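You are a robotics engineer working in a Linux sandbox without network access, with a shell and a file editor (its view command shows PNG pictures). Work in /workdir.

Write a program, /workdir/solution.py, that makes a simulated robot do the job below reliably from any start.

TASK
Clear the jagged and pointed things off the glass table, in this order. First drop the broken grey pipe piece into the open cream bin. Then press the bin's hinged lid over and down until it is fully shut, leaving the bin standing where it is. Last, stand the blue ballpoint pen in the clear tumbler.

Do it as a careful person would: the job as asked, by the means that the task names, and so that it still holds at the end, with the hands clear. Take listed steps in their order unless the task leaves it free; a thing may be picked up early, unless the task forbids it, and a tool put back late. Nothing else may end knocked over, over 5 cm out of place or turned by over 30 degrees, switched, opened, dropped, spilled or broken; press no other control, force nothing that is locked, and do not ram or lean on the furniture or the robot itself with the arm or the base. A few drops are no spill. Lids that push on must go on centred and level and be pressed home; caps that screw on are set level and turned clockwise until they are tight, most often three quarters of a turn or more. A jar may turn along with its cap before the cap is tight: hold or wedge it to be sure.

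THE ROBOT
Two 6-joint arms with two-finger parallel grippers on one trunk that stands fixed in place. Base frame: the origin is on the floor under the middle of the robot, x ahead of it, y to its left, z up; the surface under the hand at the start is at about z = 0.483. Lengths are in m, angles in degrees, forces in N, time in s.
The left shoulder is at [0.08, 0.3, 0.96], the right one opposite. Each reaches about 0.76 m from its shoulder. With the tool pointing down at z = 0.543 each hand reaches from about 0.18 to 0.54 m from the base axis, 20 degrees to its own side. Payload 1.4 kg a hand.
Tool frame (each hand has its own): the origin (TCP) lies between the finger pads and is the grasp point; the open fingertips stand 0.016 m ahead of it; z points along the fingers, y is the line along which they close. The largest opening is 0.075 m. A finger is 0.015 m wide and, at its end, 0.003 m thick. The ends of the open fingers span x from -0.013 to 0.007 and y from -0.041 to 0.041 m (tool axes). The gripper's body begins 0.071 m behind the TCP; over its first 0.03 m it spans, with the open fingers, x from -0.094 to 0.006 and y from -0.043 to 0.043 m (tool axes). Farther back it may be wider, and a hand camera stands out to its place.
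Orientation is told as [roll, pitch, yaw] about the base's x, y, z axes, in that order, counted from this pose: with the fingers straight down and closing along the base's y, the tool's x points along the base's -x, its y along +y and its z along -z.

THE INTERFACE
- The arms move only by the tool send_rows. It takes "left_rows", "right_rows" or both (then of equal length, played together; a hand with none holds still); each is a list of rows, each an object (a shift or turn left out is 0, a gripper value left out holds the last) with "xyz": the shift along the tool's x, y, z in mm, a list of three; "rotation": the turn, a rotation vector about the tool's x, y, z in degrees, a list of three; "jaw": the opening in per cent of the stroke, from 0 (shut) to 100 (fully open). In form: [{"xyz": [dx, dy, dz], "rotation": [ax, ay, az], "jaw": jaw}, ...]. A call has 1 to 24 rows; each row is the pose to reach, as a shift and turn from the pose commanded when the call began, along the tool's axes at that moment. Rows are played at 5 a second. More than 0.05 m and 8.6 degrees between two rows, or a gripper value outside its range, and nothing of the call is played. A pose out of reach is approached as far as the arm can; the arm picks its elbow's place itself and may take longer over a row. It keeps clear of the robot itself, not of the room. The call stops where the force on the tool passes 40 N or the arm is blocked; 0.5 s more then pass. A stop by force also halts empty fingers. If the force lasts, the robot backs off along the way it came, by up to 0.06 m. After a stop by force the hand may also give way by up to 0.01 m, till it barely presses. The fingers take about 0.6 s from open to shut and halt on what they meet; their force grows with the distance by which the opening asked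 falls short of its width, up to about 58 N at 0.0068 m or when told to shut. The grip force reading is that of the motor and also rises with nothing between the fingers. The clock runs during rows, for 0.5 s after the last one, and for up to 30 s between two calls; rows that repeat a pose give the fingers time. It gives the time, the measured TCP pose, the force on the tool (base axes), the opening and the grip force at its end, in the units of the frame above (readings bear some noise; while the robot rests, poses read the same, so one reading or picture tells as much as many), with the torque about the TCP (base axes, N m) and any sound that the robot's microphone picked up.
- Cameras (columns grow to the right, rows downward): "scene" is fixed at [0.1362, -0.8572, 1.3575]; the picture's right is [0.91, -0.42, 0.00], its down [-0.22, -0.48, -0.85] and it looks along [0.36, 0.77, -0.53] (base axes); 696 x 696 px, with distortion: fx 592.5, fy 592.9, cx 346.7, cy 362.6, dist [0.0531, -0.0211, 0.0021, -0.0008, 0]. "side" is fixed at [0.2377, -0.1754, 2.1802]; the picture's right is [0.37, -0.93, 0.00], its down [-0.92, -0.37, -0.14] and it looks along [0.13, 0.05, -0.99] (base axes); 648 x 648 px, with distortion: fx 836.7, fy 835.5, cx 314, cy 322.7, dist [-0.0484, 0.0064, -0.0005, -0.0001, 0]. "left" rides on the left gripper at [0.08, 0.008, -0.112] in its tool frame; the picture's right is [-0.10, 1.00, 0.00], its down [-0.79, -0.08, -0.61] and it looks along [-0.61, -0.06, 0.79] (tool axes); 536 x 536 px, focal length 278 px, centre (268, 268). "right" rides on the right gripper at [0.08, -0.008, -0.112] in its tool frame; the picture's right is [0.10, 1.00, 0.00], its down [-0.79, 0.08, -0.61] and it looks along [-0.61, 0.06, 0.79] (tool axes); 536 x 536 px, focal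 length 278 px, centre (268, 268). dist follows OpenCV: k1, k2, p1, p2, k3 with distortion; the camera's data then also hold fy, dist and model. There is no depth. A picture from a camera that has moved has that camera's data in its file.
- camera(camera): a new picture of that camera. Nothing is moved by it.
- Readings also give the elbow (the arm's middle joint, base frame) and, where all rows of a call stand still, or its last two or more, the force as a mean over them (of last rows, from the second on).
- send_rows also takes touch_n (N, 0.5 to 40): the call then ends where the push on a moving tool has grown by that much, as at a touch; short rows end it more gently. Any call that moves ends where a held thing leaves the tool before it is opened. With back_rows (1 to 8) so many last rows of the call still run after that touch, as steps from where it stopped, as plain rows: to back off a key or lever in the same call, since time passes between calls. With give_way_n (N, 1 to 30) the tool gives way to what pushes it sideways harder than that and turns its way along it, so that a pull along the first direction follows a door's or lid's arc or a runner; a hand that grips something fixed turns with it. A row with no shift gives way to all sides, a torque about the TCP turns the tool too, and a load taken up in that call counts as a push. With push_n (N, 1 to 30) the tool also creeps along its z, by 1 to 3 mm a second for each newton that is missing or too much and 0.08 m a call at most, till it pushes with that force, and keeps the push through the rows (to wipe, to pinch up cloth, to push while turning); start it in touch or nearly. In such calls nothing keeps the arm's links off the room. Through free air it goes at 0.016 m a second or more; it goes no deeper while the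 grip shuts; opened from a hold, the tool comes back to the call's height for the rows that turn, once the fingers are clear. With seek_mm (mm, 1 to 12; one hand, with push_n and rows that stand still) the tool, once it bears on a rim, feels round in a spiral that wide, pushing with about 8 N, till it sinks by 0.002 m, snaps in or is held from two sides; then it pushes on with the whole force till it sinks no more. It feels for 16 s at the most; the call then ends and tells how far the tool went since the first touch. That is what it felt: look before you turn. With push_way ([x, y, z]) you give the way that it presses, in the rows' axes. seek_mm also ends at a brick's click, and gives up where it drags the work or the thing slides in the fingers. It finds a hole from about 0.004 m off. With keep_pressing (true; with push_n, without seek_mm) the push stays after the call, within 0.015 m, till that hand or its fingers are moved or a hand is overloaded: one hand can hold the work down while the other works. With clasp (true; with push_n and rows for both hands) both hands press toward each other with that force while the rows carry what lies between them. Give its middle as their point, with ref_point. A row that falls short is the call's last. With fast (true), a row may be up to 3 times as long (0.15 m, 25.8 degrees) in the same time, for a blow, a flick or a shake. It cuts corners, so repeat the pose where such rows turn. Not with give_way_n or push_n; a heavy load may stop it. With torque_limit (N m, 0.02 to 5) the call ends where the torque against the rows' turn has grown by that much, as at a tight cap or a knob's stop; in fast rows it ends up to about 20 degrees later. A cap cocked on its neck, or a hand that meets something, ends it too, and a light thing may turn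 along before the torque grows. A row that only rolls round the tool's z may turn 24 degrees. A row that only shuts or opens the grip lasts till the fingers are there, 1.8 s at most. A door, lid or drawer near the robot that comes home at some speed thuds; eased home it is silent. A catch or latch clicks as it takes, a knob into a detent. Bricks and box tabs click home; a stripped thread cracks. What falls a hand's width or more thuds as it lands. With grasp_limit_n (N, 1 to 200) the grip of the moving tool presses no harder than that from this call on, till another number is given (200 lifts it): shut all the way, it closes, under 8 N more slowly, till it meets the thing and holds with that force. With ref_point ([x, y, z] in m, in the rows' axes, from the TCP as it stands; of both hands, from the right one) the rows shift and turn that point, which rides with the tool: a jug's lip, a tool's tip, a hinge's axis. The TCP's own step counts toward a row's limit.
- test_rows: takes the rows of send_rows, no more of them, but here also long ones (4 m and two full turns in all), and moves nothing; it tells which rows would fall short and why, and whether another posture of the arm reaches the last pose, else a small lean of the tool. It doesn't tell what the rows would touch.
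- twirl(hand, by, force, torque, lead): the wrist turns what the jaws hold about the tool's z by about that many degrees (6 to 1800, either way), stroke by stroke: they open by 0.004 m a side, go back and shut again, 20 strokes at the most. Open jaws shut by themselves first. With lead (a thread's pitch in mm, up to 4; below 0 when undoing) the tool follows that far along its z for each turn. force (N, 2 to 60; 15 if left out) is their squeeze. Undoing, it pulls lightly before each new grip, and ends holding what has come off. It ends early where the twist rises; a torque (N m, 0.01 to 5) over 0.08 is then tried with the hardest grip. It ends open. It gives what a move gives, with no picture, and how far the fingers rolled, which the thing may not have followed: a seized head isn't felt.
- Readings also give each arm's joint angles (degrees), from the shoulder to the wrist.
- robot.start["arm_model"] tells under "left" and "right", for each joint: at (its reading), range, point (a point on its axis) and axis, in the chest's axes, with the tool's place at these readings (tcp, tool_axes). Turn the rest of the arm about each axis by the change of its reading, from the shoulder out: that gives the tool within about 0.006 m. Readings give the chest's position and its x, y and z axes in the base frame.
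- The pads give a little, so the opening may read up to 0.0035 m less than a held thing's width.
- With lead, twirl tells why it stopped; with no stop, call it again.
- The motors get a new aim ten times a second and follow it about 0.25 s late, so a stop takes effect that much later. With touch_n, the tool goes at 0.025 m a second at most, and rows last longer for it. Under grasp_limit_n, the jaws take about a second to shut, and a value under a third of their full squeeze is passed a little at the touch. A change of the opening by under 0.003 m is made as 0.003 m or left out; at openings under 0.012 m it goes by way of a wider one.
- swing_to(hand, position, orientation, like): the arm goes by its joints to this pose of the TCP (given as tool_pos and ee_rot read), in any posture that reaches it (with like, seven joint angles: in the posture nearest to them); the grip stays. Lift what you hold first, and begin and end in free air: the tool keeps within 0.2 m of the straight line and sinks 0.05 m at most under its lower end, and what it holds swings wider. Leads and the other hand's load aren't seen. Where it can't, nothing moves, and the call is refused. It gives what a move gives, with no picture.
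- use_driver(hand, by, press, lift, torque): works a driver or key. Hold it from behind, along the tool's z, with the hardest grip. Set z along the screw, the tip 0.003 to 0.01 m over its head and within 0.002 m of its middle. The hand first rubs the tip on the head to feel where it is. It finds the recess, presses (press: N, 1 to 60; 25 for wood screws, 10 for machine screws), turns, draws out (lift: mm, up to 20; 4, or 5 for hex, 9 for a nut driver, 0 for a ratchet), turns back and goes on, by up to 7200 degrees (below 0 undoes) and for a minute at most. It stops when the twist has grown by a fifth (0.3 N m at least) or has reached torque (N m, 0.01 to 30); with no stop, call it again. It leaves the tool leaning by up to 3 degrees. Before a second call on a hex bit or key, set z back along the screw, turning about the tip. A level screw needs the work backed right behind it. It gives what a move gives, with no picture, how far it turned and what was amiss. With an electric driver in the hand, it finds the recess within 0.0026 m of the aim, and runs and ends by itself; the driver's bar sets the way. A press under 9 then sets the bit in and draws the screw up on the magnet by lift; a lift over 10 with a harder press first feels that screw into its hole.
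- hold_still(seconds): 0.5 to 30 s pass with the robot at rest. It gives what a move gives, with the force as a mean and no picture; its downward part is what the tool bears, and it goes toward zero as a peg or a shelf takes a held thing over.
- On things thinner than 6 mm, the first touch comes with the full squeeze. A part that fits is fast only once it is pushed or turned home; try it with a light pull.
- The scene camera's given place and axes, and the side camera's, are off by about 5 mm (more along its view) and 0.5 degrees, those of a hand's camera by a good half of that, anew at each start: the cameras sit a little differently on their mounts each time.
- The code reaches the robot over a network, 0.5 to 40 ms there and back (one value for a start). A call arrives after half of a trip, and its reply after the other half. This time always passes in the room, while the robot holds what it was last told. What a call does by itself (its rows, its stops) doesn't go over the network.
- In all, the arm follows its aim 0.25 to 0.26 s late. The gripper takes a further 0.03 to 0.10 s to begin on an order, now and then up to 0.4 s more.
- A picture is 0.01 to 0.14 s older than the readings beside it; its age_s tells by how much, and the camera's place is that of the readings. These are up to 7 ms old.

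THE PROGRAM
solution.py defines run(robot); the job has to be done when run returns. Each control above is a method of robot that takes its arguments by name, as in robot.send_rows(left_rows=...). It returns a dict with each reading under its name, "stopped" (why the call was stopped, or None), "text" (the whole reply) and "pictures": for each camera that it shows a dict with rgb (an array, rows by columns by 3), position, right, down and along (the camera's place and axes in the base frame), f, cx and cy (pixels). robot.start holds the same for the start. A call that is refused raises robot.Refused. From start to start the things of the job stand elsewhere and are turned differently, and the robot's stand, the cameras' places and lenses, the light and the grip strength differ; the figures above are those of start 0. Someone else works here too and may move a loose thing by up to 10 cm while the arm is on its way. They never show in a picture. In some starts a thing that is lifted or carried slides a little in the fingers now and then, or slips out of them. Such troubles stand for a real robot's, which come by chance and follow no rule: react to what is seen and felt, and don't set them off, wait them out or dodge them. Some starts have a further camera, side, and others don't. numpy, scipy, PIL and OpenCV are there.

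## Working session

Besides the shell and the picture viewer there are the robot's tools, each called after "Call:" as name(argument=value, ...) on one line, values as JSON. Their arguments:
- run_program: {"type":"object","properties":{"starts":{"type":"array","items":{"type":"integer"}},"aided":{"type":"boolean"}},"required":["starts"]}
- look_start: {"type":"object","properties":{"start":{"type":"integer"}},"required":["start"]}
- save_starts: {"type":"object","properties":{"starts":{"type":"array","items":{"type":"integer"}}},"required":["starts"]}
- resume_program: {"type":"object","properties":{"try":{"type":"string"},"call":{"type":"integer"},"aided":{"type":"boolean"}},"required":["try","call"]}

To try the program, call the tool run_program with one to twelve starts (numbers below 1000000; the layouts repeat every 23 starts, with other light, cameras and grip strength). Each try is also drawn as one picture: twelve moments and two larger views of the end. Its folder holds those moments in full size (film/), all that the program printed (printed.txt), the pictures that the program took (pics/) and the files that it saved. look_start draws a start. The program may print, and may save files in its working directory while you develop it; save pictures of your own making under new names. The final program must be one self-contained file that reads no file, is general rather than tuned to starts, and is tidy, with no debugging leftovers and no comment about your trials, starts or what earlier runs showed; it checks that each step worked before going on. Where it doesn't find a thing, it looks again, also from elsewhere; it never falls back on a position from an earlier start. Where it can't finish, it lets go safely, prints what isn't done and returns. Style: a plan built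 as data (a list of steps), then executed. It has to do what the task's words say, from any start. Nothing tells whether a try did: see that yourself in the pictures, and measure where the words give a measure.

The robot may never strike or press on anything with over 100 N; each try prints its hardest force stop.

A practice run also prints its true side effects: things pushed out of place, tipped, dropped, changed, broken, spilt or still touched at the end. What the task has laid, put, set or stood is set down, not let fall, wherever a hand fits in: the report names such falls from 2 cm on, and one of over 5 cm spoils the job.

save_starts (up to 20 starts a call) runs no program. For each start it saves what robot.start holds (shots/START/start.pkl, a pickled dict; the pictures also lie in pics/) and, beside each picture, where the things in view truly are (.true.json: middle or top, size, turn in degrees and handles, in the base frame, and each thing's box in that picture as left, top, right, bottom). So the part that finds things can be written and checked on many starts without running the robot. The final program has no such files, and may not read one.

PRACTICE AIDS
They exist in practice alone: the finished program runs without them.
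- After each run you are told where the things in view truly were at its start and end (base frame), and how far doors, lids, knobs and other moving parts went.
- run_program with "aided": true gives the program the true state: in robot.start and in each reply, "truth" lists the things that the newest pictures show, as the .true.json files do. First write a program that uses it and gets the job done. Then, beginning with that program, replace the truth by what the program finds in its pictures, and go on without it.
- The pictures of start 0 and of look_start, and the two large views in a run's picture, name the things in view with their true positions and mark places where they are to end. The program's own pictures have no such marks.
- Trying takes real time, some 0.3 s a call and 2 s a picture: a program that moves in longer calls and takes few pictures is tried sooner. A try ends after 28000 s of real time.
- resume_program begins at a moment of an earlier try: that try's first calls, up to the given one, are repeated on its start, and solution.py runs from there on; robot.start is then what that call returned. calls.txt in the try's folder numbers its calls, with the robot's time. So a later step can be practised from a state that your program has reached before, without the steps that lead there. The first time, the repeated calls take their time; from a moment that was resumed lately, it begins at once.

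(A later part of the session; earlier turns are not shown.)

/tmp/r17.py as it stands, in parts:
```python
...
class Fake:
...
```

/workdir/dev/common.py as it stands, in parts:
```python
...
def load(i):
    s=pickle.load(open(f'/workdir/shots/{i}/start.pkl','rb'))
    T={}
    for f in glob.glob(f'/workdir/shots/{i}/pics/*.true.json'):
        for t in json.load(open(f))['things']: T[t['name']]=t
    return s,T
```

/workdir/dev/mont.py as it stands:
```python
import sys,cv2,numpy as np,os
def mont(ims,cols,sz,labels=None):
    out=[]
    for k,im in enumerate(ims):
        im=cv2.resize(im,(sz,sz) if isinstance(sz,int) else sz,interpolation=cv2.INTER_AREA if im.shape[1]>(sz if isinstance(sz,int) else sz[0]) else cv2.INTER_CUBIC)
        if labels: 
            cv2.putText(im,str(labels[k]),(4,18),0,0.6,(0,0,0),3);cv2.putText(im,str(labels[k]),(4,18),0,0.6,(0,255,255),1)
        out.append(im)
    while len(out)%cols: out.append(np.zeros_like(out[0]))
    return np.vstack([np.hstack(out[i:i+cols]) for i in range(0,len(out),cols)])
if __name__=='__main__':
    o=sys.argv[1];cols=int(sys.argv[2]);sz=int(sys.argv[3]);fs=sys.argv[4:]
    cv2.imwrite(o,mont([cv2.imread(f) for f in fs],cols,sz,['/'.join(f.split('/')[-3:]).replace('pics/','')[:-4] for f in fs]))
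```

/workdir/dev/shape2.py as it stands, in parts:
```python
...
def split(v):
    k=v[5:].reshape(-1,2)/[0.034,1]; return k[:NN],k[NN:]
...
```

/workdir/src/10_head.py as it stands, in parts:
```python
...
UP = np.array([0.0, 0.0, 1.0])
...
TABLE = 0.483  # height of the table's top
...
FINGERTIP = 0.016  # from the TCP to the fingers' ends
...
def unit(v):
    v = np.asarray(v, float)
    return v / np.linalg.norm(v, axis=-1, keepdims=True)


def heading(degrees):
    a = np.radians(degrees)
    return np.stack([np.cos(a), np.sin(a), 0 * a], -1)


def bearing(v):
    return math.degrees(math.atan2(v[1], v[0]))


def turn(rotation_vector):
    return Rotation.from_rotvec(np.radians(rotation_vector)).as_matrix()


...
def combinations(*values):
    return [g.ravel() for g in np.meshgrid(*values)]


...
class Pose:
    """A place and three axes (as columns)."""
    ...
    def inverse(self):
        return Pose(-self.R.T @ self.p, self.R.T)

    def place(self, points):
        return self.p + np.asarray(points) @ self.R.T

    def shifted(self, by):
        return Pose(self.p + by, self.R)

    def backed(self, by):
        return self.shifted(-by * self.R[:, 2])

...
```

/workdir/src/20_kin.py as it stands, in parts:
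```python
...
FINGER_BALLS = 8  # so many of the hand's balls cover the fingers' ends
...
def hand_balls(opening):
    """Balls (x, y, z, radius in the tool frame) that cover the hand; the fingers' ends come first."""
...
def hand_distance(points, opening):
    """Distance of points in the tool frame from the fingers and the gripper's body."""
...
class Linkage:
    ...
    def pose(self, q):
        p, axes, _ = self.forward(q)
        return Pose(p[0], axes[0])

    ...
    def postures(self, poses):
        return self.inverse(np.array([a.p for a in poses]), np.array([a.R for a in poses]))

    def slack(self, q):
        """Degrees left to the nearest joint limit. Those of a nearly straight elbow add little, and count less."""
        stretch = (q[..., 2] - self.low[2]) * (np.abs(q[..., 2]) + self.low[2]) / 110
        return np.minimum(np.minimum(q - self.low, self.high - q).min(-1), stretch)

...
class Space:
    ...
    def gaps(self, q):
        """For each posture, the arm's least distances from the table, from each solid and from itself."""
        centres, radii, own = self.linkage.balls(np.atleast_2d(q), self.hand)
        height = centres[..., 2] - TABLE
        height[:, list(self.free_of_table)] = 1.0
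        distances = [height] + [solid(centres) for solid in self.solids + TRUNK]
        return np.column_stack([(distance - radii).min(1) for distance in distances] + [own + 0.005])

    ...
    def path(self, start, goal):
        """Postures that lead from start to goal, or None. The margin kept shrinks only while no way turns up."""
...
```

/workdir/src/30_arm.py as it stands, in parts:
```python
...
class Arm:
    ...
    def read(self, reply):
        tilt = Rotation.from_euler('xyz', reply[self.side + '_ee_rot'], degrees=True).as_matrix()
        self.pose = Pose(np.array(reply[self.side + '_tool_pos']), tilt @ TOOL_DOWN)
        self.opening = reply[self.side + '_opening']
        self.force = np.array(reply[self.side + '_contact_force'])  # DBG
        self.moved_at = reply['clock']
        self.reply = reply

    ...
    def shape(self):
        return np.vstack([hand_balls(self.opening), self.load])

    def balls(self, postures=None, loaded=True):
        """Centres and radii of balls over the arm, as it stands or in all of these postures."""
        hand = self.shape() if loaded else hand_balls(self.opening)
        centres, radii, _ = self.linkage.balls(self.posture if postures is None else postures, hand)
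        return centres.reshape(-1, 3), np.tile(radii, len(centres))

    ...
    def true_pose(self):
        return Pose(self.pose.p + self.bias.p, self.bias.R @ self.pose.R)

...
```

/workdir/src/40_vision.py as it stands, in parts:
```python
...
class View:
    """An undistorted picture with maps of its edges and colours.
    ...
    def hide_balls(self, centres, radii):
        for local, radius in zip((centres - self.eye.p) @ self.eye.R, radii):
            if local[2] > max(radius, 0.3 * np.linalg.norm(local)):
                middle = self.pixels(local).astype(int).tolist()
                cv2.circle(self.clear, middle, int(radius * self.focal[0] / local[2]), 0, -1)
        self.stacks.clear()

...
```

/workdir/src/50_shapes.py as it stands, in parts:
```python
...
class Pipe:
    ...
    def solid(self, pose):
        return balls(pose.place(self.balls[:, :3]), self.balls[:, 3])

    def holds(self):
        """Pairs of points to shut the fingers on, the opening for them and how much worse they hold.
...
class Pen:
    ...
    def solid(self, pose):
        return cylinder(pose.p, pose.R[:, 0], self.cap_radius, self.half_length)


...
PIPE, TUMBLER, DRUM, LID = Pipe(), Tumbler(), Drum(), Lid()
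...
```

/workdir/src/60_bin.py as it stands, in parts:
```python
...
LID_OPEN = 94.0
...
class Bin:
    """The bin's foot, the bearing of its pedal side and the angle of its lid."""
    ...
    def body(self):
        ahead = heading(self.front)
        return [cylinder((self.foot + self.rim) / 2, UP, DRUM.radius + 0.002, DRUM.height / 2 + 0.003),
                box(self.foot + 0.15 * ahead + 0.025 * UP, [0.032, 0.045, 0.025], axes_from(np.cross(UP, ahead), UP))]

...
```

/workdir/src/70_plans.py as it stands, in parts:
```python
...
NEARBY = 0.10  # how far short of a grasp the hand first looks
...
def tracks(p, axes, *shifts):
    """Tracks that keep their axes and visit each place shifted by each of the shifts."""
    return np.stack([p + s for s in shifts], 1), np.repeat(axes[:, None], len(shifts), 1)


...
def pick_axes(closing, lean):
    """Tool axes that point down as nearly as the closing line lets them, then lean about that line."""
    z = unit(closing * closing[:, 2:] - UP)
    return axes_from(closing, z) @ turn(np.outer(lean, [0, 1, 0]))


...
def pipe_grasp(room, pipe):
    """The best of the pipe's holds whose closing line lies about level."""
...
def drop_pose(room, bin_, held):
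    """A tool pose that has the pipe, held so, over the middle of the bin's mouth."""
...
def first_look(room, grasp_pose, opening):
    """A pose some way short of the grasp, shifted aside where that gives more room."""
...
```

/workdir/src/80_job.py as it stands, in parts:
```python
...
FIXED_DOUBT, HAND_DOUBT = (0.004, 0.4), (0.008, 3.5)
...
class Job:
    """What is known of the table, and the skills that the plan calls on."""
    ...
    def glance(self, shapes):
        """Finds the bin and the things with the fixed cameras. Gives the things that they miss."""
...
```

```bash
cd /workdir && cat > dev/verify.py <<'EOF'
import sys,glob,json,cv2,numpy as np
sys.path.insert(0,'/workdir/dev'); from mont import mont
def proj(f,p):
    c=json.load(open(f[:-4]+'.json')); d=np.array(p)-c['position']
    x,y,z=[d@np.array(c[k]) for k in('right','down','along')]
    return int(x/z*c['f']+c['cx']),int(y/z*c['f']+c['cy']),c['f']/z
def crop(f,p,r,g=1):
    im=cv2.imread(f); u,v,k=proj(f,p); h=int(r*k); im=cv2.copyMakeBorder(im,300,300,300,300,0)
    im=im[v+300-h:v+300+h,u+300-h:u+300+h]; return (255*(im/255)**g).astype(np.uint8)
ims=[];lab=[]
for d in sys.argv[1:]:
    side=sorted(glob.glob(d+'/pics/*_side.png')); scene=sorted(glob.glob(d+'/pics/*_scene.png'))
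    if side:
        b=[np.median(crop(f,[0.55,-0.24,0.83],0.05)) for f in side]
        k=max(i for i in range(len(b)) if b[i]<b[0]+0.35*(b[-1]-b[0]))
        ims.append(crop(side[k],[0.55,-0.24,0.7],0.19,0.55))
    else: ims.append(crop(scene[-1],[0.55,-0.24,0.7],0.3))
    lab.append(d.split('start')[1])
    ims.append(crop(scene[-1],[0.3,0.05,0.55],0.15)); lab.append('')
cv2.imwrite('/workdir/dev/m1.jpg',mont(ims,6,220,lab))
EOF
python dev/verify.py runs/024_*
```

```text
(no output)
```

View /workdir/dev/m1.jpg

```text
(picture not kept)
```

View /workdir/runs/024_start46002/film.png

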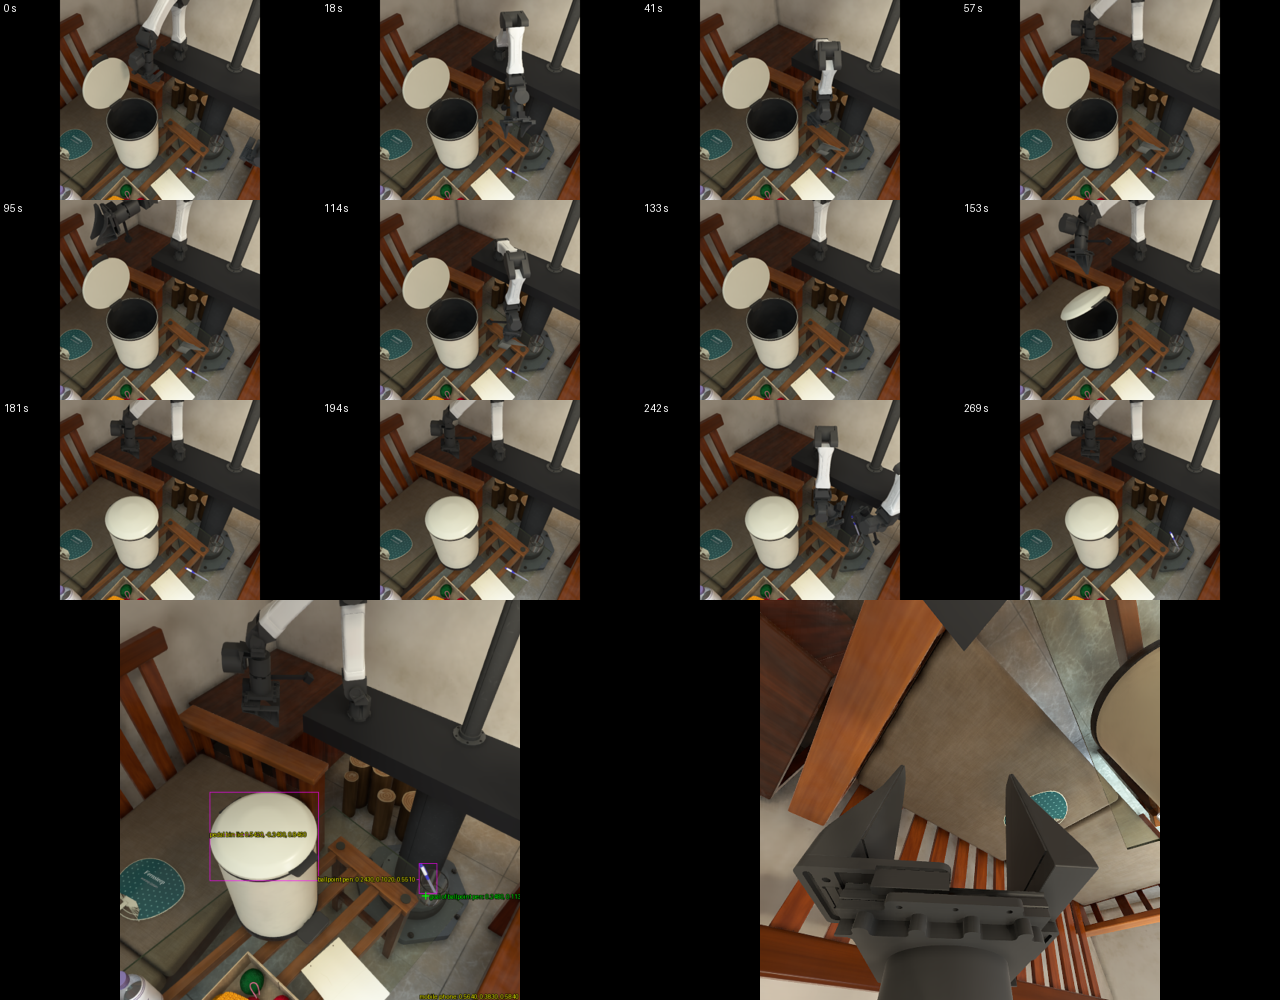

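```bash
cd /workdir; cmp solution.py runs/024_start46002/solution.py && echo same; ls runs/024_start46003/pics | grep png | tr '\n' ' '; python dev/mont.py dev/m2.jpg 3 430 runs/024_start46002/pics/063_side.png runs/024_start46002/pics/064_side.png 2>/dev/null; ls runs/024_start46003/film
```

```text
same
000_left.png 000_right.png 000_scene.png 000_side.png 001_scene.png 002_side.png 009_right.png 012_right.png 015_right.png 021_scene.png 022_side.png 026_scene.png 027_side.png 033_scene.png 034_side.png 035_scene.png 036_side.png 046_scene.png 047_side.png 061_scene.png 062_side.png 063_scene.png 064_side.png 070_left.png 072_left.png 074_left.png 086_scene.png 087_side.png 094_right.png 096_right.png 099_right.png 102_right.png 111_scene.png 112_side.png 00_0s.png
01_18s.png
02_30s.png
03_49s.png
04_56s.png
05_74s.png
06_87s.png
07_98s.png
08_123s.png
09_142s.png
10_169s.png
11_182s.png
```

```bash
cd /workdir && python - <<'EOF'
import sys,glob,cv2,numpy as np
sys.path.insert(0,'dev'); from mont import mont
fs=[glob.glob('runs/024_start46002/film/*_133s.png')[0],'runs/024_start46002/pics/064_side.png','runs/024_start46002/pics/071_scene.png','runs/024_start46003/pics/027_side.png','runs/024_start46003/film/03_49s.png','runs/024_start46003/pics/033_scene.png']
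ims=[(255*(cv2.imread(f)/255)**0.6).astype(np.uint8) for f in fs]
cv2.imwrite('dev/m2.jpg',mont(ims,3,520,[f[14:] for f in fs]))
EOF
```

```text
(no output)
```

View /workdir/dev/m2.jpg

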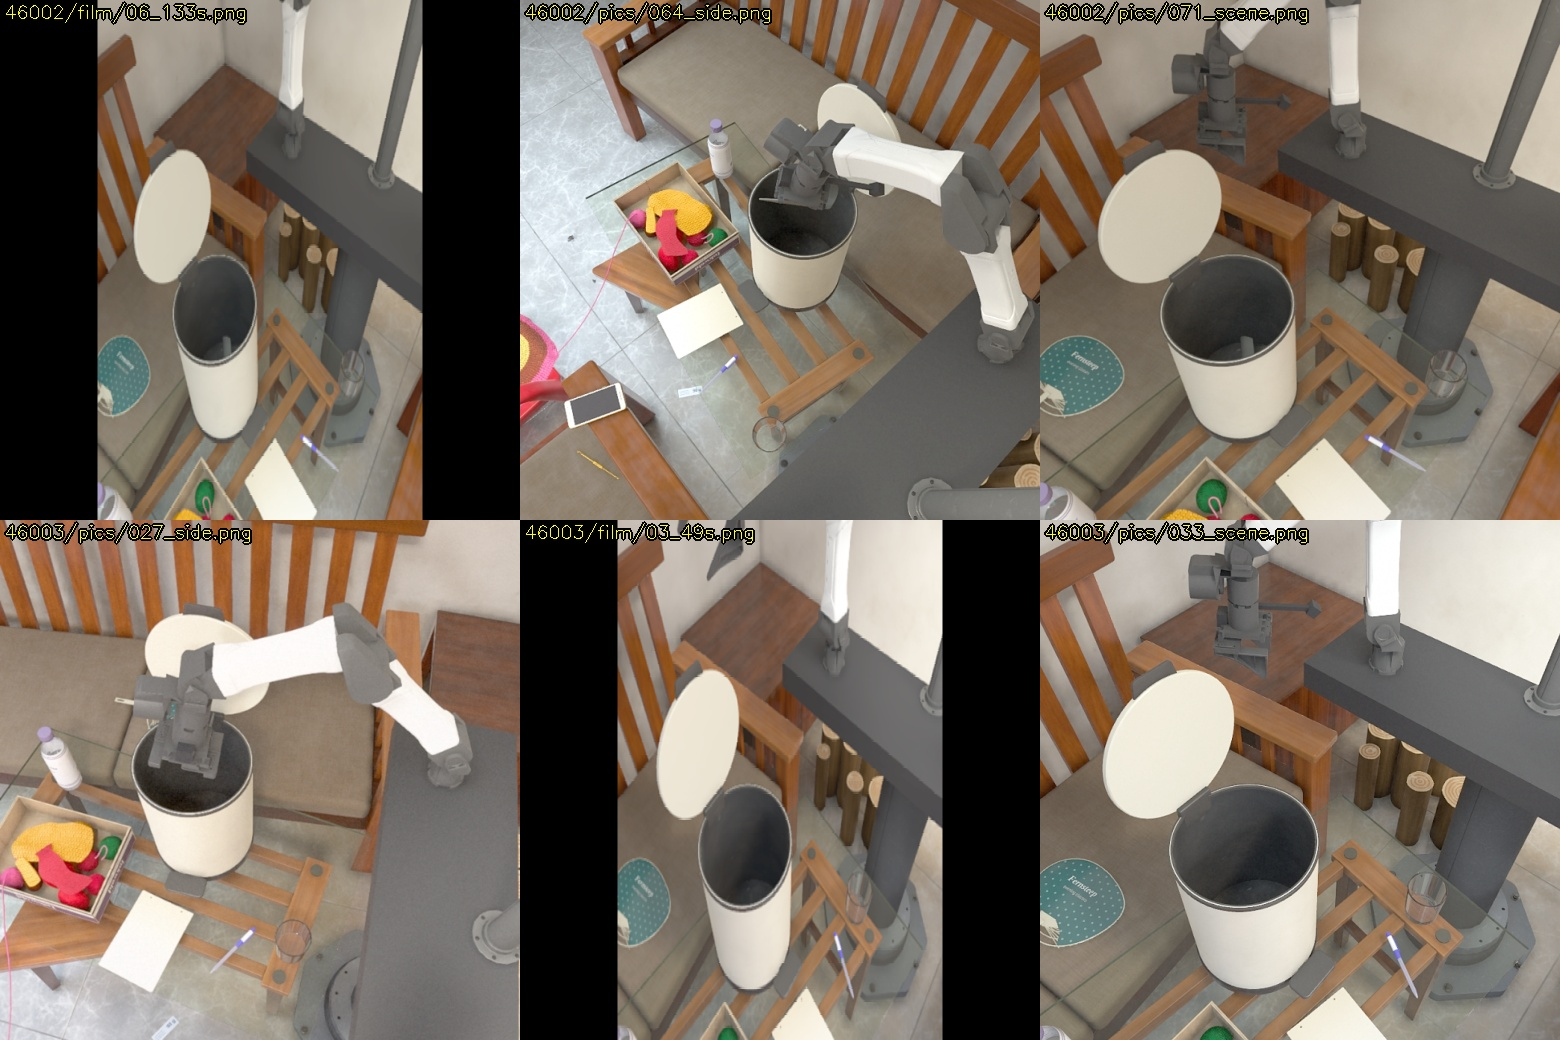

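Call:
run_program(starts=[46007,46008,46009,46010,46011,46012,46013,46014])

```text
start 46007: the program ran to its end; ended at 220 s after 91 calls; force stops 0; side effects: none; picture: runs/025_start46007/film.png
truly, at the start (base frame, m): broken pipe piece middle [0.313, -0.26, 0.51], turned 143.0 degrees; pedal bin lid middle [0.569, -0.108, 0.957], turned to 94.0 degrees (shut 0.0, open 94.0); ballpoint pen middle [0.432, 0.144, 0.488], turned -169.0 degrees; tumbler top [0.351, -0.002, 0.495], turned 68.0 degrees; mobile phone middle [0.564, 0.383, 0.584], turned 160.0 degrees; pedal bin middle [0.559, -0.255, 0.656], turned -4.0 degrees; pedal middle [0.549, -0.405, 0.522], turned to -0.0 degrees (shut 0.0, open 6.0)
truly, at the end (base frame, m): pedal bin lid middle [0.559, -0.256, 0.846], turned to -0.0 degrees (shut 0.0, open 94.0); ballpoint pen middle [0.349, -0.013, 0.551], turned 97.0 degrees; tumbler top [0.351, -0.002, 0.495], turned 68.0 degrees
truly, parts that move: pedal bin lid turns from 0 (shut) to 94 (open) degrees: 94 at the start, -0 to 94 on the way, -0 at the end; pedal turns from 0 (shut) to 6 (open) degrees: -0 at the start, -0 to -0 on the way, -0 at the end
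The job is done.

start 46008: the program ran to its end; ended at 191 s after 91 calls; force stops 0; side effects: none; picture: runs/025_start46008/film.png
truly, at the start (base frame, m): broken pipe piece middle [0.287, -0.087, 0.51], turned 135.0 degrees; bin top [0.55, -0.28, 0.507], turned 180.0 degrees; pedal bin lid middle [0.55, -0.428, 0.957], turned to 94.0 degrees (shut 0.0, open 94.0); ballpoint pen middle [0.477, -0.044, 0.488], turned -59.0 degrees; tumbler top [0.331, 0.091, 0.495], turned 134.0 degrees; mobile phone middle [0.564, 0.333, 0.584], turned 160.0 degrees; pedal bin middle [0.55, -0.28, 0.656], turned 180.0 degrees; pedal middle [0.55, -0.13, 0.522], turned to -0.0 degrees (shut 0.0, open 6.0); tumbler middle [0.331, 0.091, 0.529], turned 134.0 degrees
truly, at the end (base frame, m): pedal bin lid middle [0.55, -0.279, 0.846], turned to -0.0 degrees (shut 0.0, open 94.0); ballpoint pen middle [0.322, 0.098, 0.552], turned -50.0 degrees; tumbler top [0.331, 0.091, 0.495], turned 134.0 degrees; plastic bag middle [0.184, 0.47, 0.412]
truly, parts that move: pedal bin lid turns from 0 (shut) to 94 (open) degrees: 94 at the start, -0 to 94 on the way, -0 at the end; pedal turns from 0 (shut) to 6 (open) degrees: -0 at the start, -0 to -0 on the way, -0 at the end
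The job is done.

start 46009: the program ran to its end; ended at 297 s after 139 calls; force stops 0; side effects: none; picture: runs/025_start46009/film.png
truly, at the start (base frame, m): broken pipe piece middle [0.329, -0.123, 0.51], turned 96.0 degrees; bin top [0.55, -0.23, 0.507], turned 180.0 degrees; pedal bin lid middle [0.55, -0.378, 0.957], turned to 94.0 degrees (shut 0.0, open 94.0); ballpoint pen middle [0.437, 0.046, 0.488], turned -93.0 degrees; tumbler top [0.36, 0.008, 0.495], turned -89.0 degrees; mobile phone middle [0.564, 0.383, 0.584], turned 160.0 degrees; pedal bin middle [0.55, -0.23, 0.656], turned 180.0 degrees
truly, at the end (base frame, m): pedal bin lid middle [0.55, -0.229, 0.846], turned to -0.0 degrees (shut 0.0, open 94.0); ballpoint pen middle [0.357, -0.003, 0.551], turned 96.0 degrees; tumbler top [0.36, 0.008, 0.495], turned -89.0 degrees; mobile phone middle [0.564, 0.383, 0.584], turned 160.0 degrees
truly, parts that move: pedal bin lid turns from 0 (shut) to 94 (open) degrees: 94 at the start, -0 to 94 on the way, -0 at the end; pedal turns from 0 (shut) to 6 (open) degrees: -0 at the start, -0 to -0 on the way, -0 at the end
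take_pipe: the right arm stopped: stopped in row 6 (right hand): the held thing left the tool; the commanded pose is now the measured one
stand_pen: the pen is not seen over the tumbler
The job is done.

start 46010: the program ran to its end; ended at 83 s after 26 calls; force stops 0; side effects: none; picture: runs/025_start46010/film.png
truly, at the start (base frame, m): broken pipe piece middle [0.262, -0.206, 0.51], turned 133.0 degrees; bin top [0.55, -0.23, 0.507], turned 180.0 degrees; pedal bin lid middle [0.55, -0.378, 0.957], turned to 94.0 degrees (shut 0.0, open 94.0); ballpoint pen middle [0.413, -0.023, 0.488], turned 33.0 degrees; tumbler top [0.273, 0.077, 0.495], turned -171.0 degrees; mobile phone middle [0.564, 0.383, 0.584], turned 160.0 degrees; pedal bin middle [0.55, -0.23, 0.656], turned 180.0 degrees
truly, at the end (base frame, m): broken pipe piece middle [0.322, -0.251, 0.51], turned 132.0 degrees; bin top [0.55, -0.23, 0.507], turned 180.0 degrees; pedal bin lid middle [0.55, -0.378, 0.957], turned to 94.0 degrees (shut 0.0, open 94.0); ballpoint pen middle [0.413, -0.023, 0.488], turned 33.0 degrees; tumbler top [0.273, 0.077, 0.495], turned -171.0 degrees
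truly, parts that move: pedal bin lid turns from 0 (shut) to 94 (open) degrees: 94 at the start, 94 to 94 on the way, 94 at the end; pedal turns from 0 (shut) to 6 (open) degrees: -0 at the start, -0 to -0 on the way, -0 at the end
take_pipe: the pipe piece is no longer where it was seen
take_pipe: no hand can get at the pipe piece
take_pipe: no hand can get at the pipe piece
take_pipe: no hand can get at the pipe piece
take_pipe: no hand can get at the pipe piece
take_pipe: no hand can get at the pipe piece
take_pipe: no hand can get at the pipe piece
Not done: drop the pipe piece in the bin; shut the bin's lid; stand the pen in the tumbler.

start 46011: the program ran to its end; ended at 194 s after 96 calls; force stops 0; side effects: none; picture: runs/025_start46011/film.png
truly, at the start (base frame, m): broken pipe piece middle [0.296, -0.092, 0.51], turned 131.0 degrees; pedal bin lid middle [0.55, -0.378, 0.957], turned to 94.0 degrees (shut 0.0, open 94.0); ballpoint pen middle [0.44, 0.088, 0.488], turned 137.0 degrees; tumbler top [0.312, 0.103, 0.495], turned 30.0 degrees; mobile phone middle [0.564, 0.383, 0.584], turned 160.0 degrees; pedal bin middle [0.55, -0.23, 0.656], turned 180.0 degrees; tumbler middle [0.312, 0.103, 0.529], turned 30.0 degrees
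truly, at the end (base frame, m): pedal bin lid middle [0.55, -0.229, 0.846], turned to -0.0 degrees (shut 0.0, open 94.0); ballpoint pen middle [0.309, 0.077, 0.56], turned -101.0 degrees; tumbler top [0.312, 0.103, 0.495], turned 30.0 degrees; mobile phone middle [0.564, 0.383, 0.584], turned 160.0 degrees
truly, parts that move: pedal bin lid turns from 0 (shut) to 94 (open) degrees: 94 at the start, -0 to 94 on the way, -0 at the end; pedal turns from 0 (shut) to 6 (open) degrees: -0 at the start, -0 to -0 on the way, -0 at the end
The job is done.

start 46012: the program ran to its end; ended at 209 s after 95 calls; force stops 0; side effects: none; picture: runs/025_start46012/film.png
truly, at the start (base frame, m): broken pipe piece middle [0.343, -0.161, 0.51], turned 12.0 degrees; bin top [0.546, -0.313, 0.507], turned 5.0 degrees; pedal bin lid middle [0.533, -0.166, 0.957], turned to 94.0 degrees (shut 0.0, open 94.0); ballpoint pen middle [0.474, 0.017, 0.488], turned -111.0 degrees; tumbler top [0.259, 0.018, 0.495], turned 0.0 degrees; mobile phone middle [0.564, 0.333, 0.584], turned 160.0 degrees; pedal bin middle [0.546, -0.313, 0.656], turned 5.0 degrees; pedal middle [0.559, -0.462, 0.522], turned to -0.0 degrees (shut 0.0, open 6.0)
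truly, at the end (base frame, m): pedal bin lid middle [0.546, -0.314, 0.846], turned to -0.0 degrees (shut 0.0, open 94.0); ballpoint pen middle [0.255, 0.008, 0.551], turned 60.0 degrees; tumbler top [0.259, 0.018, 0.495], turned 0.0 degrees; plastic bag middle [0.184, 0.47, 0.412]
truly, parts that move: pedal bin lid turns from 0 (shut) to 94 (open) degrees: 94 at the start, -0 to 94 on the way, -0 at the end; pedal turns from 0 (shut) to 6 (open) degrees: -0 at the start, -0 to -0 on the way, -0 at the end
The job is done.

start 46013: the program ran to its end; ended at 192 s after 91 calls; force stops 0; side effects: none; picture: runs/025_start46013/film.png
truly, at the start (base frame, m): broken pipe piece middle [0.277, -0.24, 0.51], turned 171.0 degrees; pedal bin lid middle [0.528, -0.378, 0.957], turned to 94.0 degrees (shut 0.0, open 94.0); ballpoint pen middle [0.372, 0.012, 0.488], turned -124.0 degrees; tumbler top [0.258, 0.014, 0.495], turned -161.0 degrees; mobile phone middle [0.564, 0.383, 0.584], turned 160.0 degrees; pedal bin middle [0.557, -0.233, 0.656], turned 169.0 degrees
truly, at the end (base frame, m): pedal bin lid middle [0.557, -0.232, 0.846], turned to -0.0 degrees (shut 0.0, open 94.0); ballpoint pen middle [0.26, 0.003, 0.552], turned 78.0 degrees; tumbler top [0.258, 0.014, 0.495], turned -161.0 degrees; plastic bag middle [0.184, 0.52, 0.412]; mobile phone middle [0.564, 0.383, 0.584], turned 160.0 degrees
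truly, parts that move: pedal bin lid turns from 0 (shut) to 94 (open) degrees: 94 at the start, -0 to 94 on the way, -0 at the end; pedal turns from 0 (shut) to 6 (open) degrees: -0 at the start, -0 to -0 on the way, -0 at the end
The job is done.

start 46014: the program ran to its end; ended at 191 s after 89 calls; force stops 0; side effects: none; picture: runs/025_start46014/film.png
truly, at the start (base frame, m): broken pipe piece middle [0.307, -0.213, 0.51], turned 96.0 degrees; pedal bin lid middle [0.55, -0.378, 0.957], turned to 94.0 degrees (shut 0.0, open 94.0); ballpoint pen middle [0.418, 0.056, 0.488], turned -131.0 degrees; tumbler top [0.253, 0.053, 0.495], turned 175.0 degrees; mobile phone middle [0.564, 0.383, 0.584], turned 160.0 degrees; pedal bin middle [0.55, -0.23, 0.656], turned 180.0 degrees
truly, at the end (base frame, m): pedal bin lid middle [0.55, -0.229, 0.846], turned to -0.0 degrees (shut 0.0, open 94.0); ballpoint pen middle [0.249, 0.042, 0.551], turned 78.0 degrees; tumbler top [0.253, 0.053, 0.495], turned 175.0 degrees; mobile phone middle [0.564, 0.383, 0.584], turned 160.0 degrees
truly, parts that move: pedal bin lid turns from 0 (shut) to 94 (open) degrees: 94 at the start, -0 to 94 on the way, -0 at the end; pedal turns from 0 (shut) to 6 (open) degrees: -0 at the start, -0 to -0 on the way, -0 at the end
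The job is done.
```

```bash
cd /workdir && ls runs/025_start46010/pics | grep png | tr '\n' ' '; cat runs/025_start46010/calls.txt | tr '\n' ';'; cat dev/common.py; cat dev/t_pipe_plan.py
```

```text
000_left.png 000_right.png 000_scene.png 000_side.png 001_scene.png 002_side.png 009_right.png 012_right.png 020_scene.png 021_side.png 022_scene.png 023_side.png 024_scene.png 025_side.png 026_scene.png 027_side.png 028_scene.png 029_side.png 030_scene.png 031_side.png 1 0.1 s camera;2 0.2 s camera;3 13.1 s send_rows;4 14.0 s send_rows;5 19.5 s send_rows;6 21.9 s send_rows;7 21.9 s camera;8 23.5 s send_rows;9 24.2 s send_rows;10 24.2 s camera;11 25.8 s send_rows;12 31.5 s send_rows;13 36.9 s send_rows;14 41.0 s send_rows;15 41.0 s camera;16 41.1 s camera;17 49.5 s camera;18 49.6 s camera;19 58.2 s camera;20 58.3 s camera;21 66.6 s camera;22 66.7 s camera;23 74.3 s camera;24 74.4 s camera;25 82.7 s camera;26 82.8 s camera;import pickle,json,glob,numpy as np
def load(i):
    s=pickle.load(open(f'/workdir/shots/{i}/start.pkl','rb'))
    T={}
    for f in glob.glob(f'/workdir/shots/{i}/pics/*.true.json'):
        for t in json.load(open(f))['things']: T[t['name']]=t
    return s,T
exec(open('/workdir/dev/t_pen_plan.py').read().split("def one")[0])
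def one(a):
    i,k=a; s,T=load(i); job=Job(Fake(s)); b=true_pose('bin',T); job.bin=Bin(b.p,bearing(b.R[:,0]),LID_OPEN)
    pipe,tum=true_pose('pipe',T),true_pose('tum',T); rng=np.random.default_rng(i*100+k)
    while k:
        p=pipe.shifted(rng.uniform(0.05,0.1)*heading(rng.uniform(0,360)))
        if min(so(p.place(PIPE.border)).min() for so in job.bin.body()+[TUMBLER.solid(tum)])>0.015 and p.place(PIPE.border)[:,0].min()>0.17: pipe=p; break
    job.places={TUMBLER:tum}
    opts=[]
    for arm in job.arms:
        room=job.room(arm,[PIPE],alone=True); m,g=pipe_grasp(room,pipe)
        opts.append((m if m<0 else min(m,1.2*drop_pose(room,job.bin,g.held)[0]),g,arm))
    m,g,arm=max(opts,key=lambda o:o[0])
    if m<0: return f'{i} {k} NONE {pipe.p[:2]} {bearing(pipe.R[:,0]):.0f}',-1
    P=pipe@g.tool; sp=replace(job.room(arm,[PIPE],alone=True),hand=hand_balls(g.opening),free_of_table=range(FINGER_BALLS))
    q=arm.linkage.postures([P.backed(0.1),P.backed(0.05),P,P.shifted(0.06*UP)]); G=sp.gaps(q).min(0)
    return f'{i} {k} {arm.side} m {m:.3f} {pipe.p[:2]} {bearing(pipe.R[:,0]):.0f} op {g.opening} {abs(g.tool.R[1,1]):.0f} gap {G.min()*1000:.0f} #{G.argmin()}/{len(G)} slack {arm.linkage.slack(q).min():.0f}',m
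with Pool(2) as p: res=p.map(one,[(i,k) for k in range(8) for i in range(23)])
for r,m in res:
    if m<0.035: print(r)
print(len(res))
```

Call:
save_starts(starts=[46010])

```text
shots/46010: start.pkl, pics/000_scene.true.json, pics/000_right.true.json, pics/000_left.true.json, pics/000_side.true.json
```

```bash
cd /workdir && cat > dev/t_replay.py <<'EOF'
exec(open('/workdir/dev/t_pen_plan.py').read().split("def one")[0])
import json,PIL.Image
def pic(f):
    p=json.load(open(f+'.json')); p['rgb']=np.array(PIL.Image.open(f+'.png').convert('RGB')); return p
def DBG(*a): print(*a)
def DBG_ERR(*a): return ''
s,T=load(46010); job=Job(Fake(s))
for a in job.arms: a.told=a.linkage.pose(a.rest)
d='/workdir/runs/025_start46010/pics/'
def views(*n):
    out=[View(pic(d+f),FIXED_DOUBT) for f in n]
    for v in out:
        for a in job.arms: v.hide_balls(*a.balls())
    return out
for n in (('020_scene','021_side'),('022_scene','023_side')):
    job.fixed_views=lambda: views(*n)
    print(job.glance([TUMBLER,PIPE]))
    P=job.places[PIPE]; print(P.p,bearing(P.R[:,0]),P.R[2], job.bin)
    for arm in job.arms:
        room=job.room(arm,[PIPE],alone=True); m,g=pipe_grasp(room,P); print(arm.side,m,g and drop_pose(room,job.bin,g.held)[0])
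EOF
OMP_NUM_THREADS=1 OPENBLAS_NUM_THREADS=1 python dev/t_replay.py; python dev/mont.py dev/m1.jpg 2 600 runs/025_start46010/pics/020_scene.png runs/025_start46010/pics/021_side.png
```

```text
bin [ 0.546 -0.233  0.483] 88.0 1.8517085397464719 
find tumbler [0.281 0.081 0.483] 
find pipe piece [ 0.355 -0.22   0.504] 
[]
[ 0.355 -0.22   0.504] 131.4639803862885 [0. 0. 1.] Bin(foot=array([ 0.546, -0.233,  0.483]), front=np.float64(88.0), lid=94.0)
left -0.007925480679946547 0.04811919435265605
right -0.0011666187598648448 0.06300000000000028
bin [ 0.546 -0.233  0.483] 88.0 1.8560590145215767 
find tumbler [0.28  0.082 0.483] 
find pipe piece [ 0.355 -0.219  0.504] 
[]
[ 0.355 -0.219  0.504] 131.57620042519093 [0. 0. 1.] Bin(foot=array([ 0.546, -0.233,  0.483]), front=np.float64(88.0), lid=94.0)
left -0.00797032626642168 0.048126400691465177
right -0.0009574685667943414 0.06300000000000017
```

View /workdir/dev/m1.jpg

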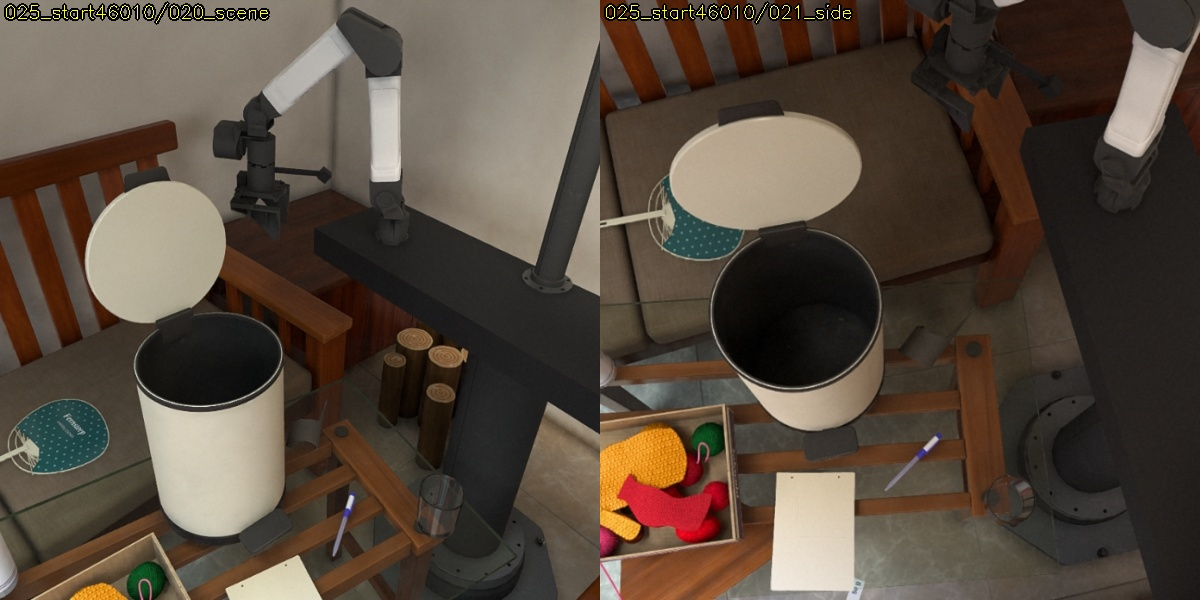

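```bash
cd /workdir && cat > dev/t_why.py <<'EOF'
exec(open('/workdir/dev/t_pen_plan.py').read().split("def one")[0])
s,T=load(46010); job=Job(Fake(s)); job.bin=Bin(np.array([0.546,-0.233,0.483]),88.0); job.places={TUMBLER:Pose(np.array([0.281,0.081,0.483]),np.eye(3))}
pipe=Pose(np.array([0.355,-0.22,0.504]),turn(131.5*UP)); arm=job.arms[1]; room=job.room(arm,[PIPE],alone=True)
names=['table','s0','s1','s2','s3','other','bin','pedal','lid','tab','tum','beam','col','mast','own']
skin = pipe.place(np.vstack([PIPE.border, PIPE.skin]))
for n,(first, second, opening, worse) in enumerate(PIPE.holds()):
    across = unit(first - second) @ pipe.R.T
    level = np.flatnonzero(np.abs(across[:, 2]) < 0.4)
    pair, flip, lean = combinations(level, [-1, 1], np.arange(-55,56,10))
    middle = (first + second)[pair] / 2
    p, axes = pipe.place(middle), pick_axes(across[pair] * flip[:, None], lean)
    cant = np.abs(axes[:, 2, 1])
    lowest = p[:, 2] + FINGERTIP * axes[:, 2, 2] - 0.01 * np.abs(axes[:, 2, 0]) - opening / 2 * cant
    p -= axes[:, :, 2] * np.maximum(TABLE + 0.005 - lowest, 0)[:, None]
    local = (skin - p[:, None]) @ axes
    play = np.min([hand_distance(local + back * UP, opening).min(1) for back in (0, 0.015, 0.03, 0.05)], 0)
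    sp=replace(room,hand=hand_balls(opening),free_of_table=range(FINGER_BALLS)); z=axes[:,:,2]
    tp,ta=tracks(p, axes, -NEARBY * z, -0.5 * NEARBY * z, 0, 0.06 * UP)
    q=arm.linkage.inverse(tp.reshape(-1,3),ta); G=sp.gaps(q).reshape(len(p),4,-1); sl=arm.linkage.slack(q).reshape(len(p),4)
    sc=np.minimum(G.min((1,2)),0.002*sl.min(1))
    print('hold',n,len(p))
    for k in np.argsort(-np.where(play>-0.004,sc,-1))[:5]:
        g=G[k]; print('  mid',middle[k],'flip',flip[k],'lean',lean[k],'cant %.2f play %.0f'%(axes[k,2,1],play[k]*1000),'slack',sl[k].round(),{names[j]:(g[:,j]*1000).round().astype(int).tolist() for j in range(g.shape[1]) if g[:,j].min()<0.012}, q.reshape(len(p),4,6)[k,2].round())
EOF
OMP_NUM_THREADS=1 OPENBLAS_NUM_THREADS=1 python dev/t_why.py
```

```text
hold 0 744
  mid [ 0.032  0.07  -0.006] flip 1 lean -5 cant -0.17 play -3 slack [23. 31. 30. 31.] {} [ 24.  82. 109. -19.  -8. -18.]
  mid [ 0.032  0.062 -0.006] flip 1 lean -15 cant -0.17 play 1 slack [13. 23. 28. 24.] {'beam': [7, 22, 45, 37]} [ 22.  84. 115. -37.  -4. -21.]
  mid [ 0.032  0.07  -0.006] flip 1 lean -15 cant -0.17 play 7 slack [11. 22. 27. 22.] {'beam': [1, 16, 40, 31]} [ 22.  85. 117. -39.  -4. -22.]
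  mid [0.032 0.07  0.   ] flip 1 lean -15 cant 0.00 play 2 slack [16. 26. 29. 26.] {'s0': [22, -3, 6, 7]} [ 15.  83. 113. -30.   7. -26.]
  mid [0.032 0.054 0.   ] flip 1 lean -25 cant 0.00 play -3 slack [11. 21. 23. 22.] {'s0': [-6, -8, 6, 6], 'beam': [6, 21, 46, 36]} [ 13.  86. 116. -45.  12. -26.]
hold 1 480
  mid [0. 0. 0.] flip 1 lean -25 cant -0.34 play 4 slack [15. 17. 22. 25.] {'bin': [50, 25, -1, -1], 'beam': [-3, 21, 58, 46]} [ 24.  85. 111. -47. -10. -24.]
  mid [0. 0. 0.] flip -1 lean -25 cant -0.34 play 4 slack [15. 17. 22. 25.] {'bin': [50, 25, -1, -1], 'beam': [-3, 21, 58, 46]} [ 24.  85. 111. -47. -10. -24.]
  mid [0.   0.01 0.  ] flip 1 lean -15 cant -0.34 play 4 slack [22. 32. 30. 33.] {'bin': [35, 14, -7, -7]} [ 26.  82. 107. -29. -14. -21.]
  mid [0.   0.01 0.  ] flip -1 lean -15 cant -0.34 play 4 slack [22. 32. 30. 33.] {'bin': [35, 14, -7, -7]} [ 26.  82. 107. -29. -14. -21.]
  mid [ 0.    0.01 -0.  ] flip 1 lean -25 cant -0.17 play 4 slack [15. 24. 27. 28.] {'s0': [11, 16, 34, 34], 'bin': [32, 11, -10, -10]} [ 17.  84. 111. -41.   2. -26.]
hold 2 432
  mid [0.002 0.    0.006] flip 1 lean -25 cant -0.34 play 4 slack [15. 18. 22. 25.] {'bin': [49, 23, -2, -2], 'beam': [-2, 23, 59, 48]} [ 25.  85. 111. -46. -10. -24.]
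  mid [-0.002  0.    -0.006] flip -1 lean -25 cant -0.34 play 4 slack [14. 17. 21. 24.] {'bin': [52, 26, 0, 0], 'beam': [-5, 20, 57, 45]} [ 24.  86. 111. -47. -10. -24.]
  mid [-0.002  0.01  -0.006] flip -1 lean -15 cant -0.34 play 4 slack [22. 32. 30. 33.] {'bin': [36, 15, -6, -6]} [ 26.  82. 107. -29. -14. -21.]
  mid [0.002 0.01  0.006] flip 1 lean -15 cant -0.34 play 4 slack [23. 32. 30. 33.] {'bin': [34, 13, -8, -8]} [ 26.  82. 106. -29. -14. -21.]
  mid [-0.001  0.01  -0.006] flip -1 lean -25 cant -0.17 play 4 slack [15. 23. 26. 28.] {'s0': [10, 14, 32, 32], 'bin': [34, 12, -9, -9]} [ 17.  84. 111. -42.   2. -27.]
hold 3 336
  mid [ 0.006 -0.007  0.033] flip -1 lean 35 cant 0.00 play -3 slack [36. 30. 22. 22.] {} [ 42.  87.  94.  -0. -35. -90.]
  mid [ 0.    -0.008  0.034] flip -1 lean 35 cant 0.00 play -3 slack [35. 28. 21. 21.] {} [ 41.  87.  94.  -1. -35. -91.]
  mid [ 0.006 -0.007  0.033] flip -1 lean 25 cant 0.00 play -2 slack [27. 22. 18. 18.] {} [ 38.  82.  98.  -2. -25. -94.]
  mid [-0.006 -0.009  0.033] flip -1 lean 35 cant 0.00 play -4 slack [34. 27. 20. 20.] {} [ 39.  87.  94.  -2. -35. -92.]
  mid [ 0.006 -0.007  0.033] flip -1 lean 45 cant 0.00 play -4 slack [33. 27. 20. 27.] {} [ 45.  92.  87.   4. -45. -85.]
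```

```bash
cd /workdir && cat > dev/t_pipe_plan.py <<'EOF'
exec(open('/workdir/dev/t_pen_plan.py').read().split("def one")[0])
def one(a):
    i,k=a; s,T=S[i]; job=J[i]; b=true_pose('bin',T); job.bin=Bin(b.p,bearing(b.R[:,0]),LID_OPEN)
    pipe,tum=true_pose('pipe',T),true_pose('tum',T); rng=np.random.default_rng(i*1000+k)
    while k:
        p=pipe.shifted(rng.uniform(0.05,0.1)*heading(rng.uniform(0,360)))
        if MODE=='slip':
            r=(PIPE.rests+PIPE.upsets)[rng.integers(len(PIPE.rests+PIPE.upsets))] if rng.random()<0.7 else PIPE.rests[rng.integers(len(PIPE.rests))]
            p=r.shifted(np.r_[pipe.p[:2],0]+rng.uniform(0,0.13)*heading(rng.uniform(0,360)))
        pts=p.place(PIPE.border)
        if min(so(pts).min() for so in job.bin.body()+[TUMBLER.solid(tum)])>(0.015 if MODE=='move' else 0.003) and pts[:,0].min()>0.17 and pts[:,1].min()>-0.4: pipe=p; break
    pipe=pipe.shifted(np.r_[rng.normal(0,0.004,2),0])
    job.places={TUMBLER:tum}
    opts=[]; t=time.time()
    for arm in job.arms:
        room=job.room(arm,[PIPE],alone=True); m,g=pipe_grasp(room,pipe)
        opts.append((m if m<0 else min(m,1.2*drop_pose(room,job.bin,g.held)[0]),g,arm))
    m,g,arm=max(opts,key=lambda o:o[0]); t=time.time()-t
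    gap=min(so(pipe.place(PIPE.border)).min() for so in job.bin.body())
    head=f'{i} {k} {pipe.p[:2]} yaw {bearing(pipe.R[:,1])-90:.0f} up {pipe.R[2].round(1)} bingap {gap*1000:.0f}'
    if m<0: return head+' NONE',-1,0,t
    P=pipe@g.tool; sp=replace(job.room(arm,[PIPE],alone=True),hand=hand_balls(g.opening),free_of_table=range(FINGER_BALLS))
    q=arm.linkage.postures([first_look(job.room(arm,alone=True),P,g.opening),P.backed(0.07),P.backed(0.04),P,P.shifted(0.06*UP)]); G=sp.gaps(q).min(0)
    return head+f' {arm.side} m {m:.3f} op {g.opening} {abs(g.tool.R[1,1]):.0f} gap {G.min()*1000:.0f} #{G.argmin()}/{len(G)} slack {arm.linkage.slack(q).min():.0f}',m,G.min(),t
MODE=sys.argv[1]; N=int(sys.argv[2])
S=[load(i) for i in range(23)]; J=[Job(Fake(s)) for s,_ in S]
with Pool(2) as p: res=p.map(one,[(i,k) for k in range(N) for i in range(23)],4)
for r,m,g,t in res:
    if m<0 or len(sys.argv)>3 and g<0.008: print(r)
a=np.array([r[1:] for r in res]); ok=a[:,0]>0
print(len(res),'none',(~ok).sum(),'gap<5',(a[ok,1]<0.005).sum(),'gap<10',(a[ok,1]<0.01).sum(),'gap<15',(a[ok,1]<0.015).sum(),'time',a[:,2].mean().round(2),a[:,2].max().round(2))
EOF
export OMP_NUM_THREADS=1 OPENBLAS_NUM_THREADS=1; python dev/t_pipe_plan.py move 30; python dev/t_pipe_plan.py slip 15
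```

```text
18 2 [ 0.413 -0.147] yaw 90 up [0. 0. 1.] bingap 17 NONE
9 3 [ 0.443 -0.069] yaw -264 up [0. 0. 1.] bingap 20 NONE
9 11 [ 0.416 -0.078] yaw -264 up [0. 0. 1.] bingap 30 NONE
18 14 [ 0.394 -0.16 ] yaw 90 up [0. 0. 1.] bingap 23 NONE
18 15 [ 0.389 -0.167] yaw 90 up [0. 0. 1.] bingap 23 NONE
18 21 [ 0.399 -0.181] yaw 90 up [0. 0. 1.] bingap 7 NONE
9 22 [ 0.425 -0.086] yaw -264 up [0. 0. 1.] bingap 18 NONE
18 29 [ 0.383 -0.146] yaw 90 up [0. 0. 1.] bingap 40 NONE
690 none 8 gap<5 4 gap<10 16 gap<15 41 time 0.21 0.42
12 5 [ 0.339 -0.242] yaw -68 up [-0.1  0.9  0.4] bingap 28 NONE
18 7 [ 0.401 -0.211] yaw -225 up [-0.5  0.  -0.9] bingap 1 NONE
9 9 [ 0.364 -0.233] yaw 54 up [-0.9  0.  -0.5] bingap 7 NONE
9 10 [ 0.371 -0.235] yaw -171 up [-0.7  0.  -0.7] bingap 17 NONE
345 none 4 gap<5 3 gap<10 10 gap<15 22 time 0.17 0.51
```

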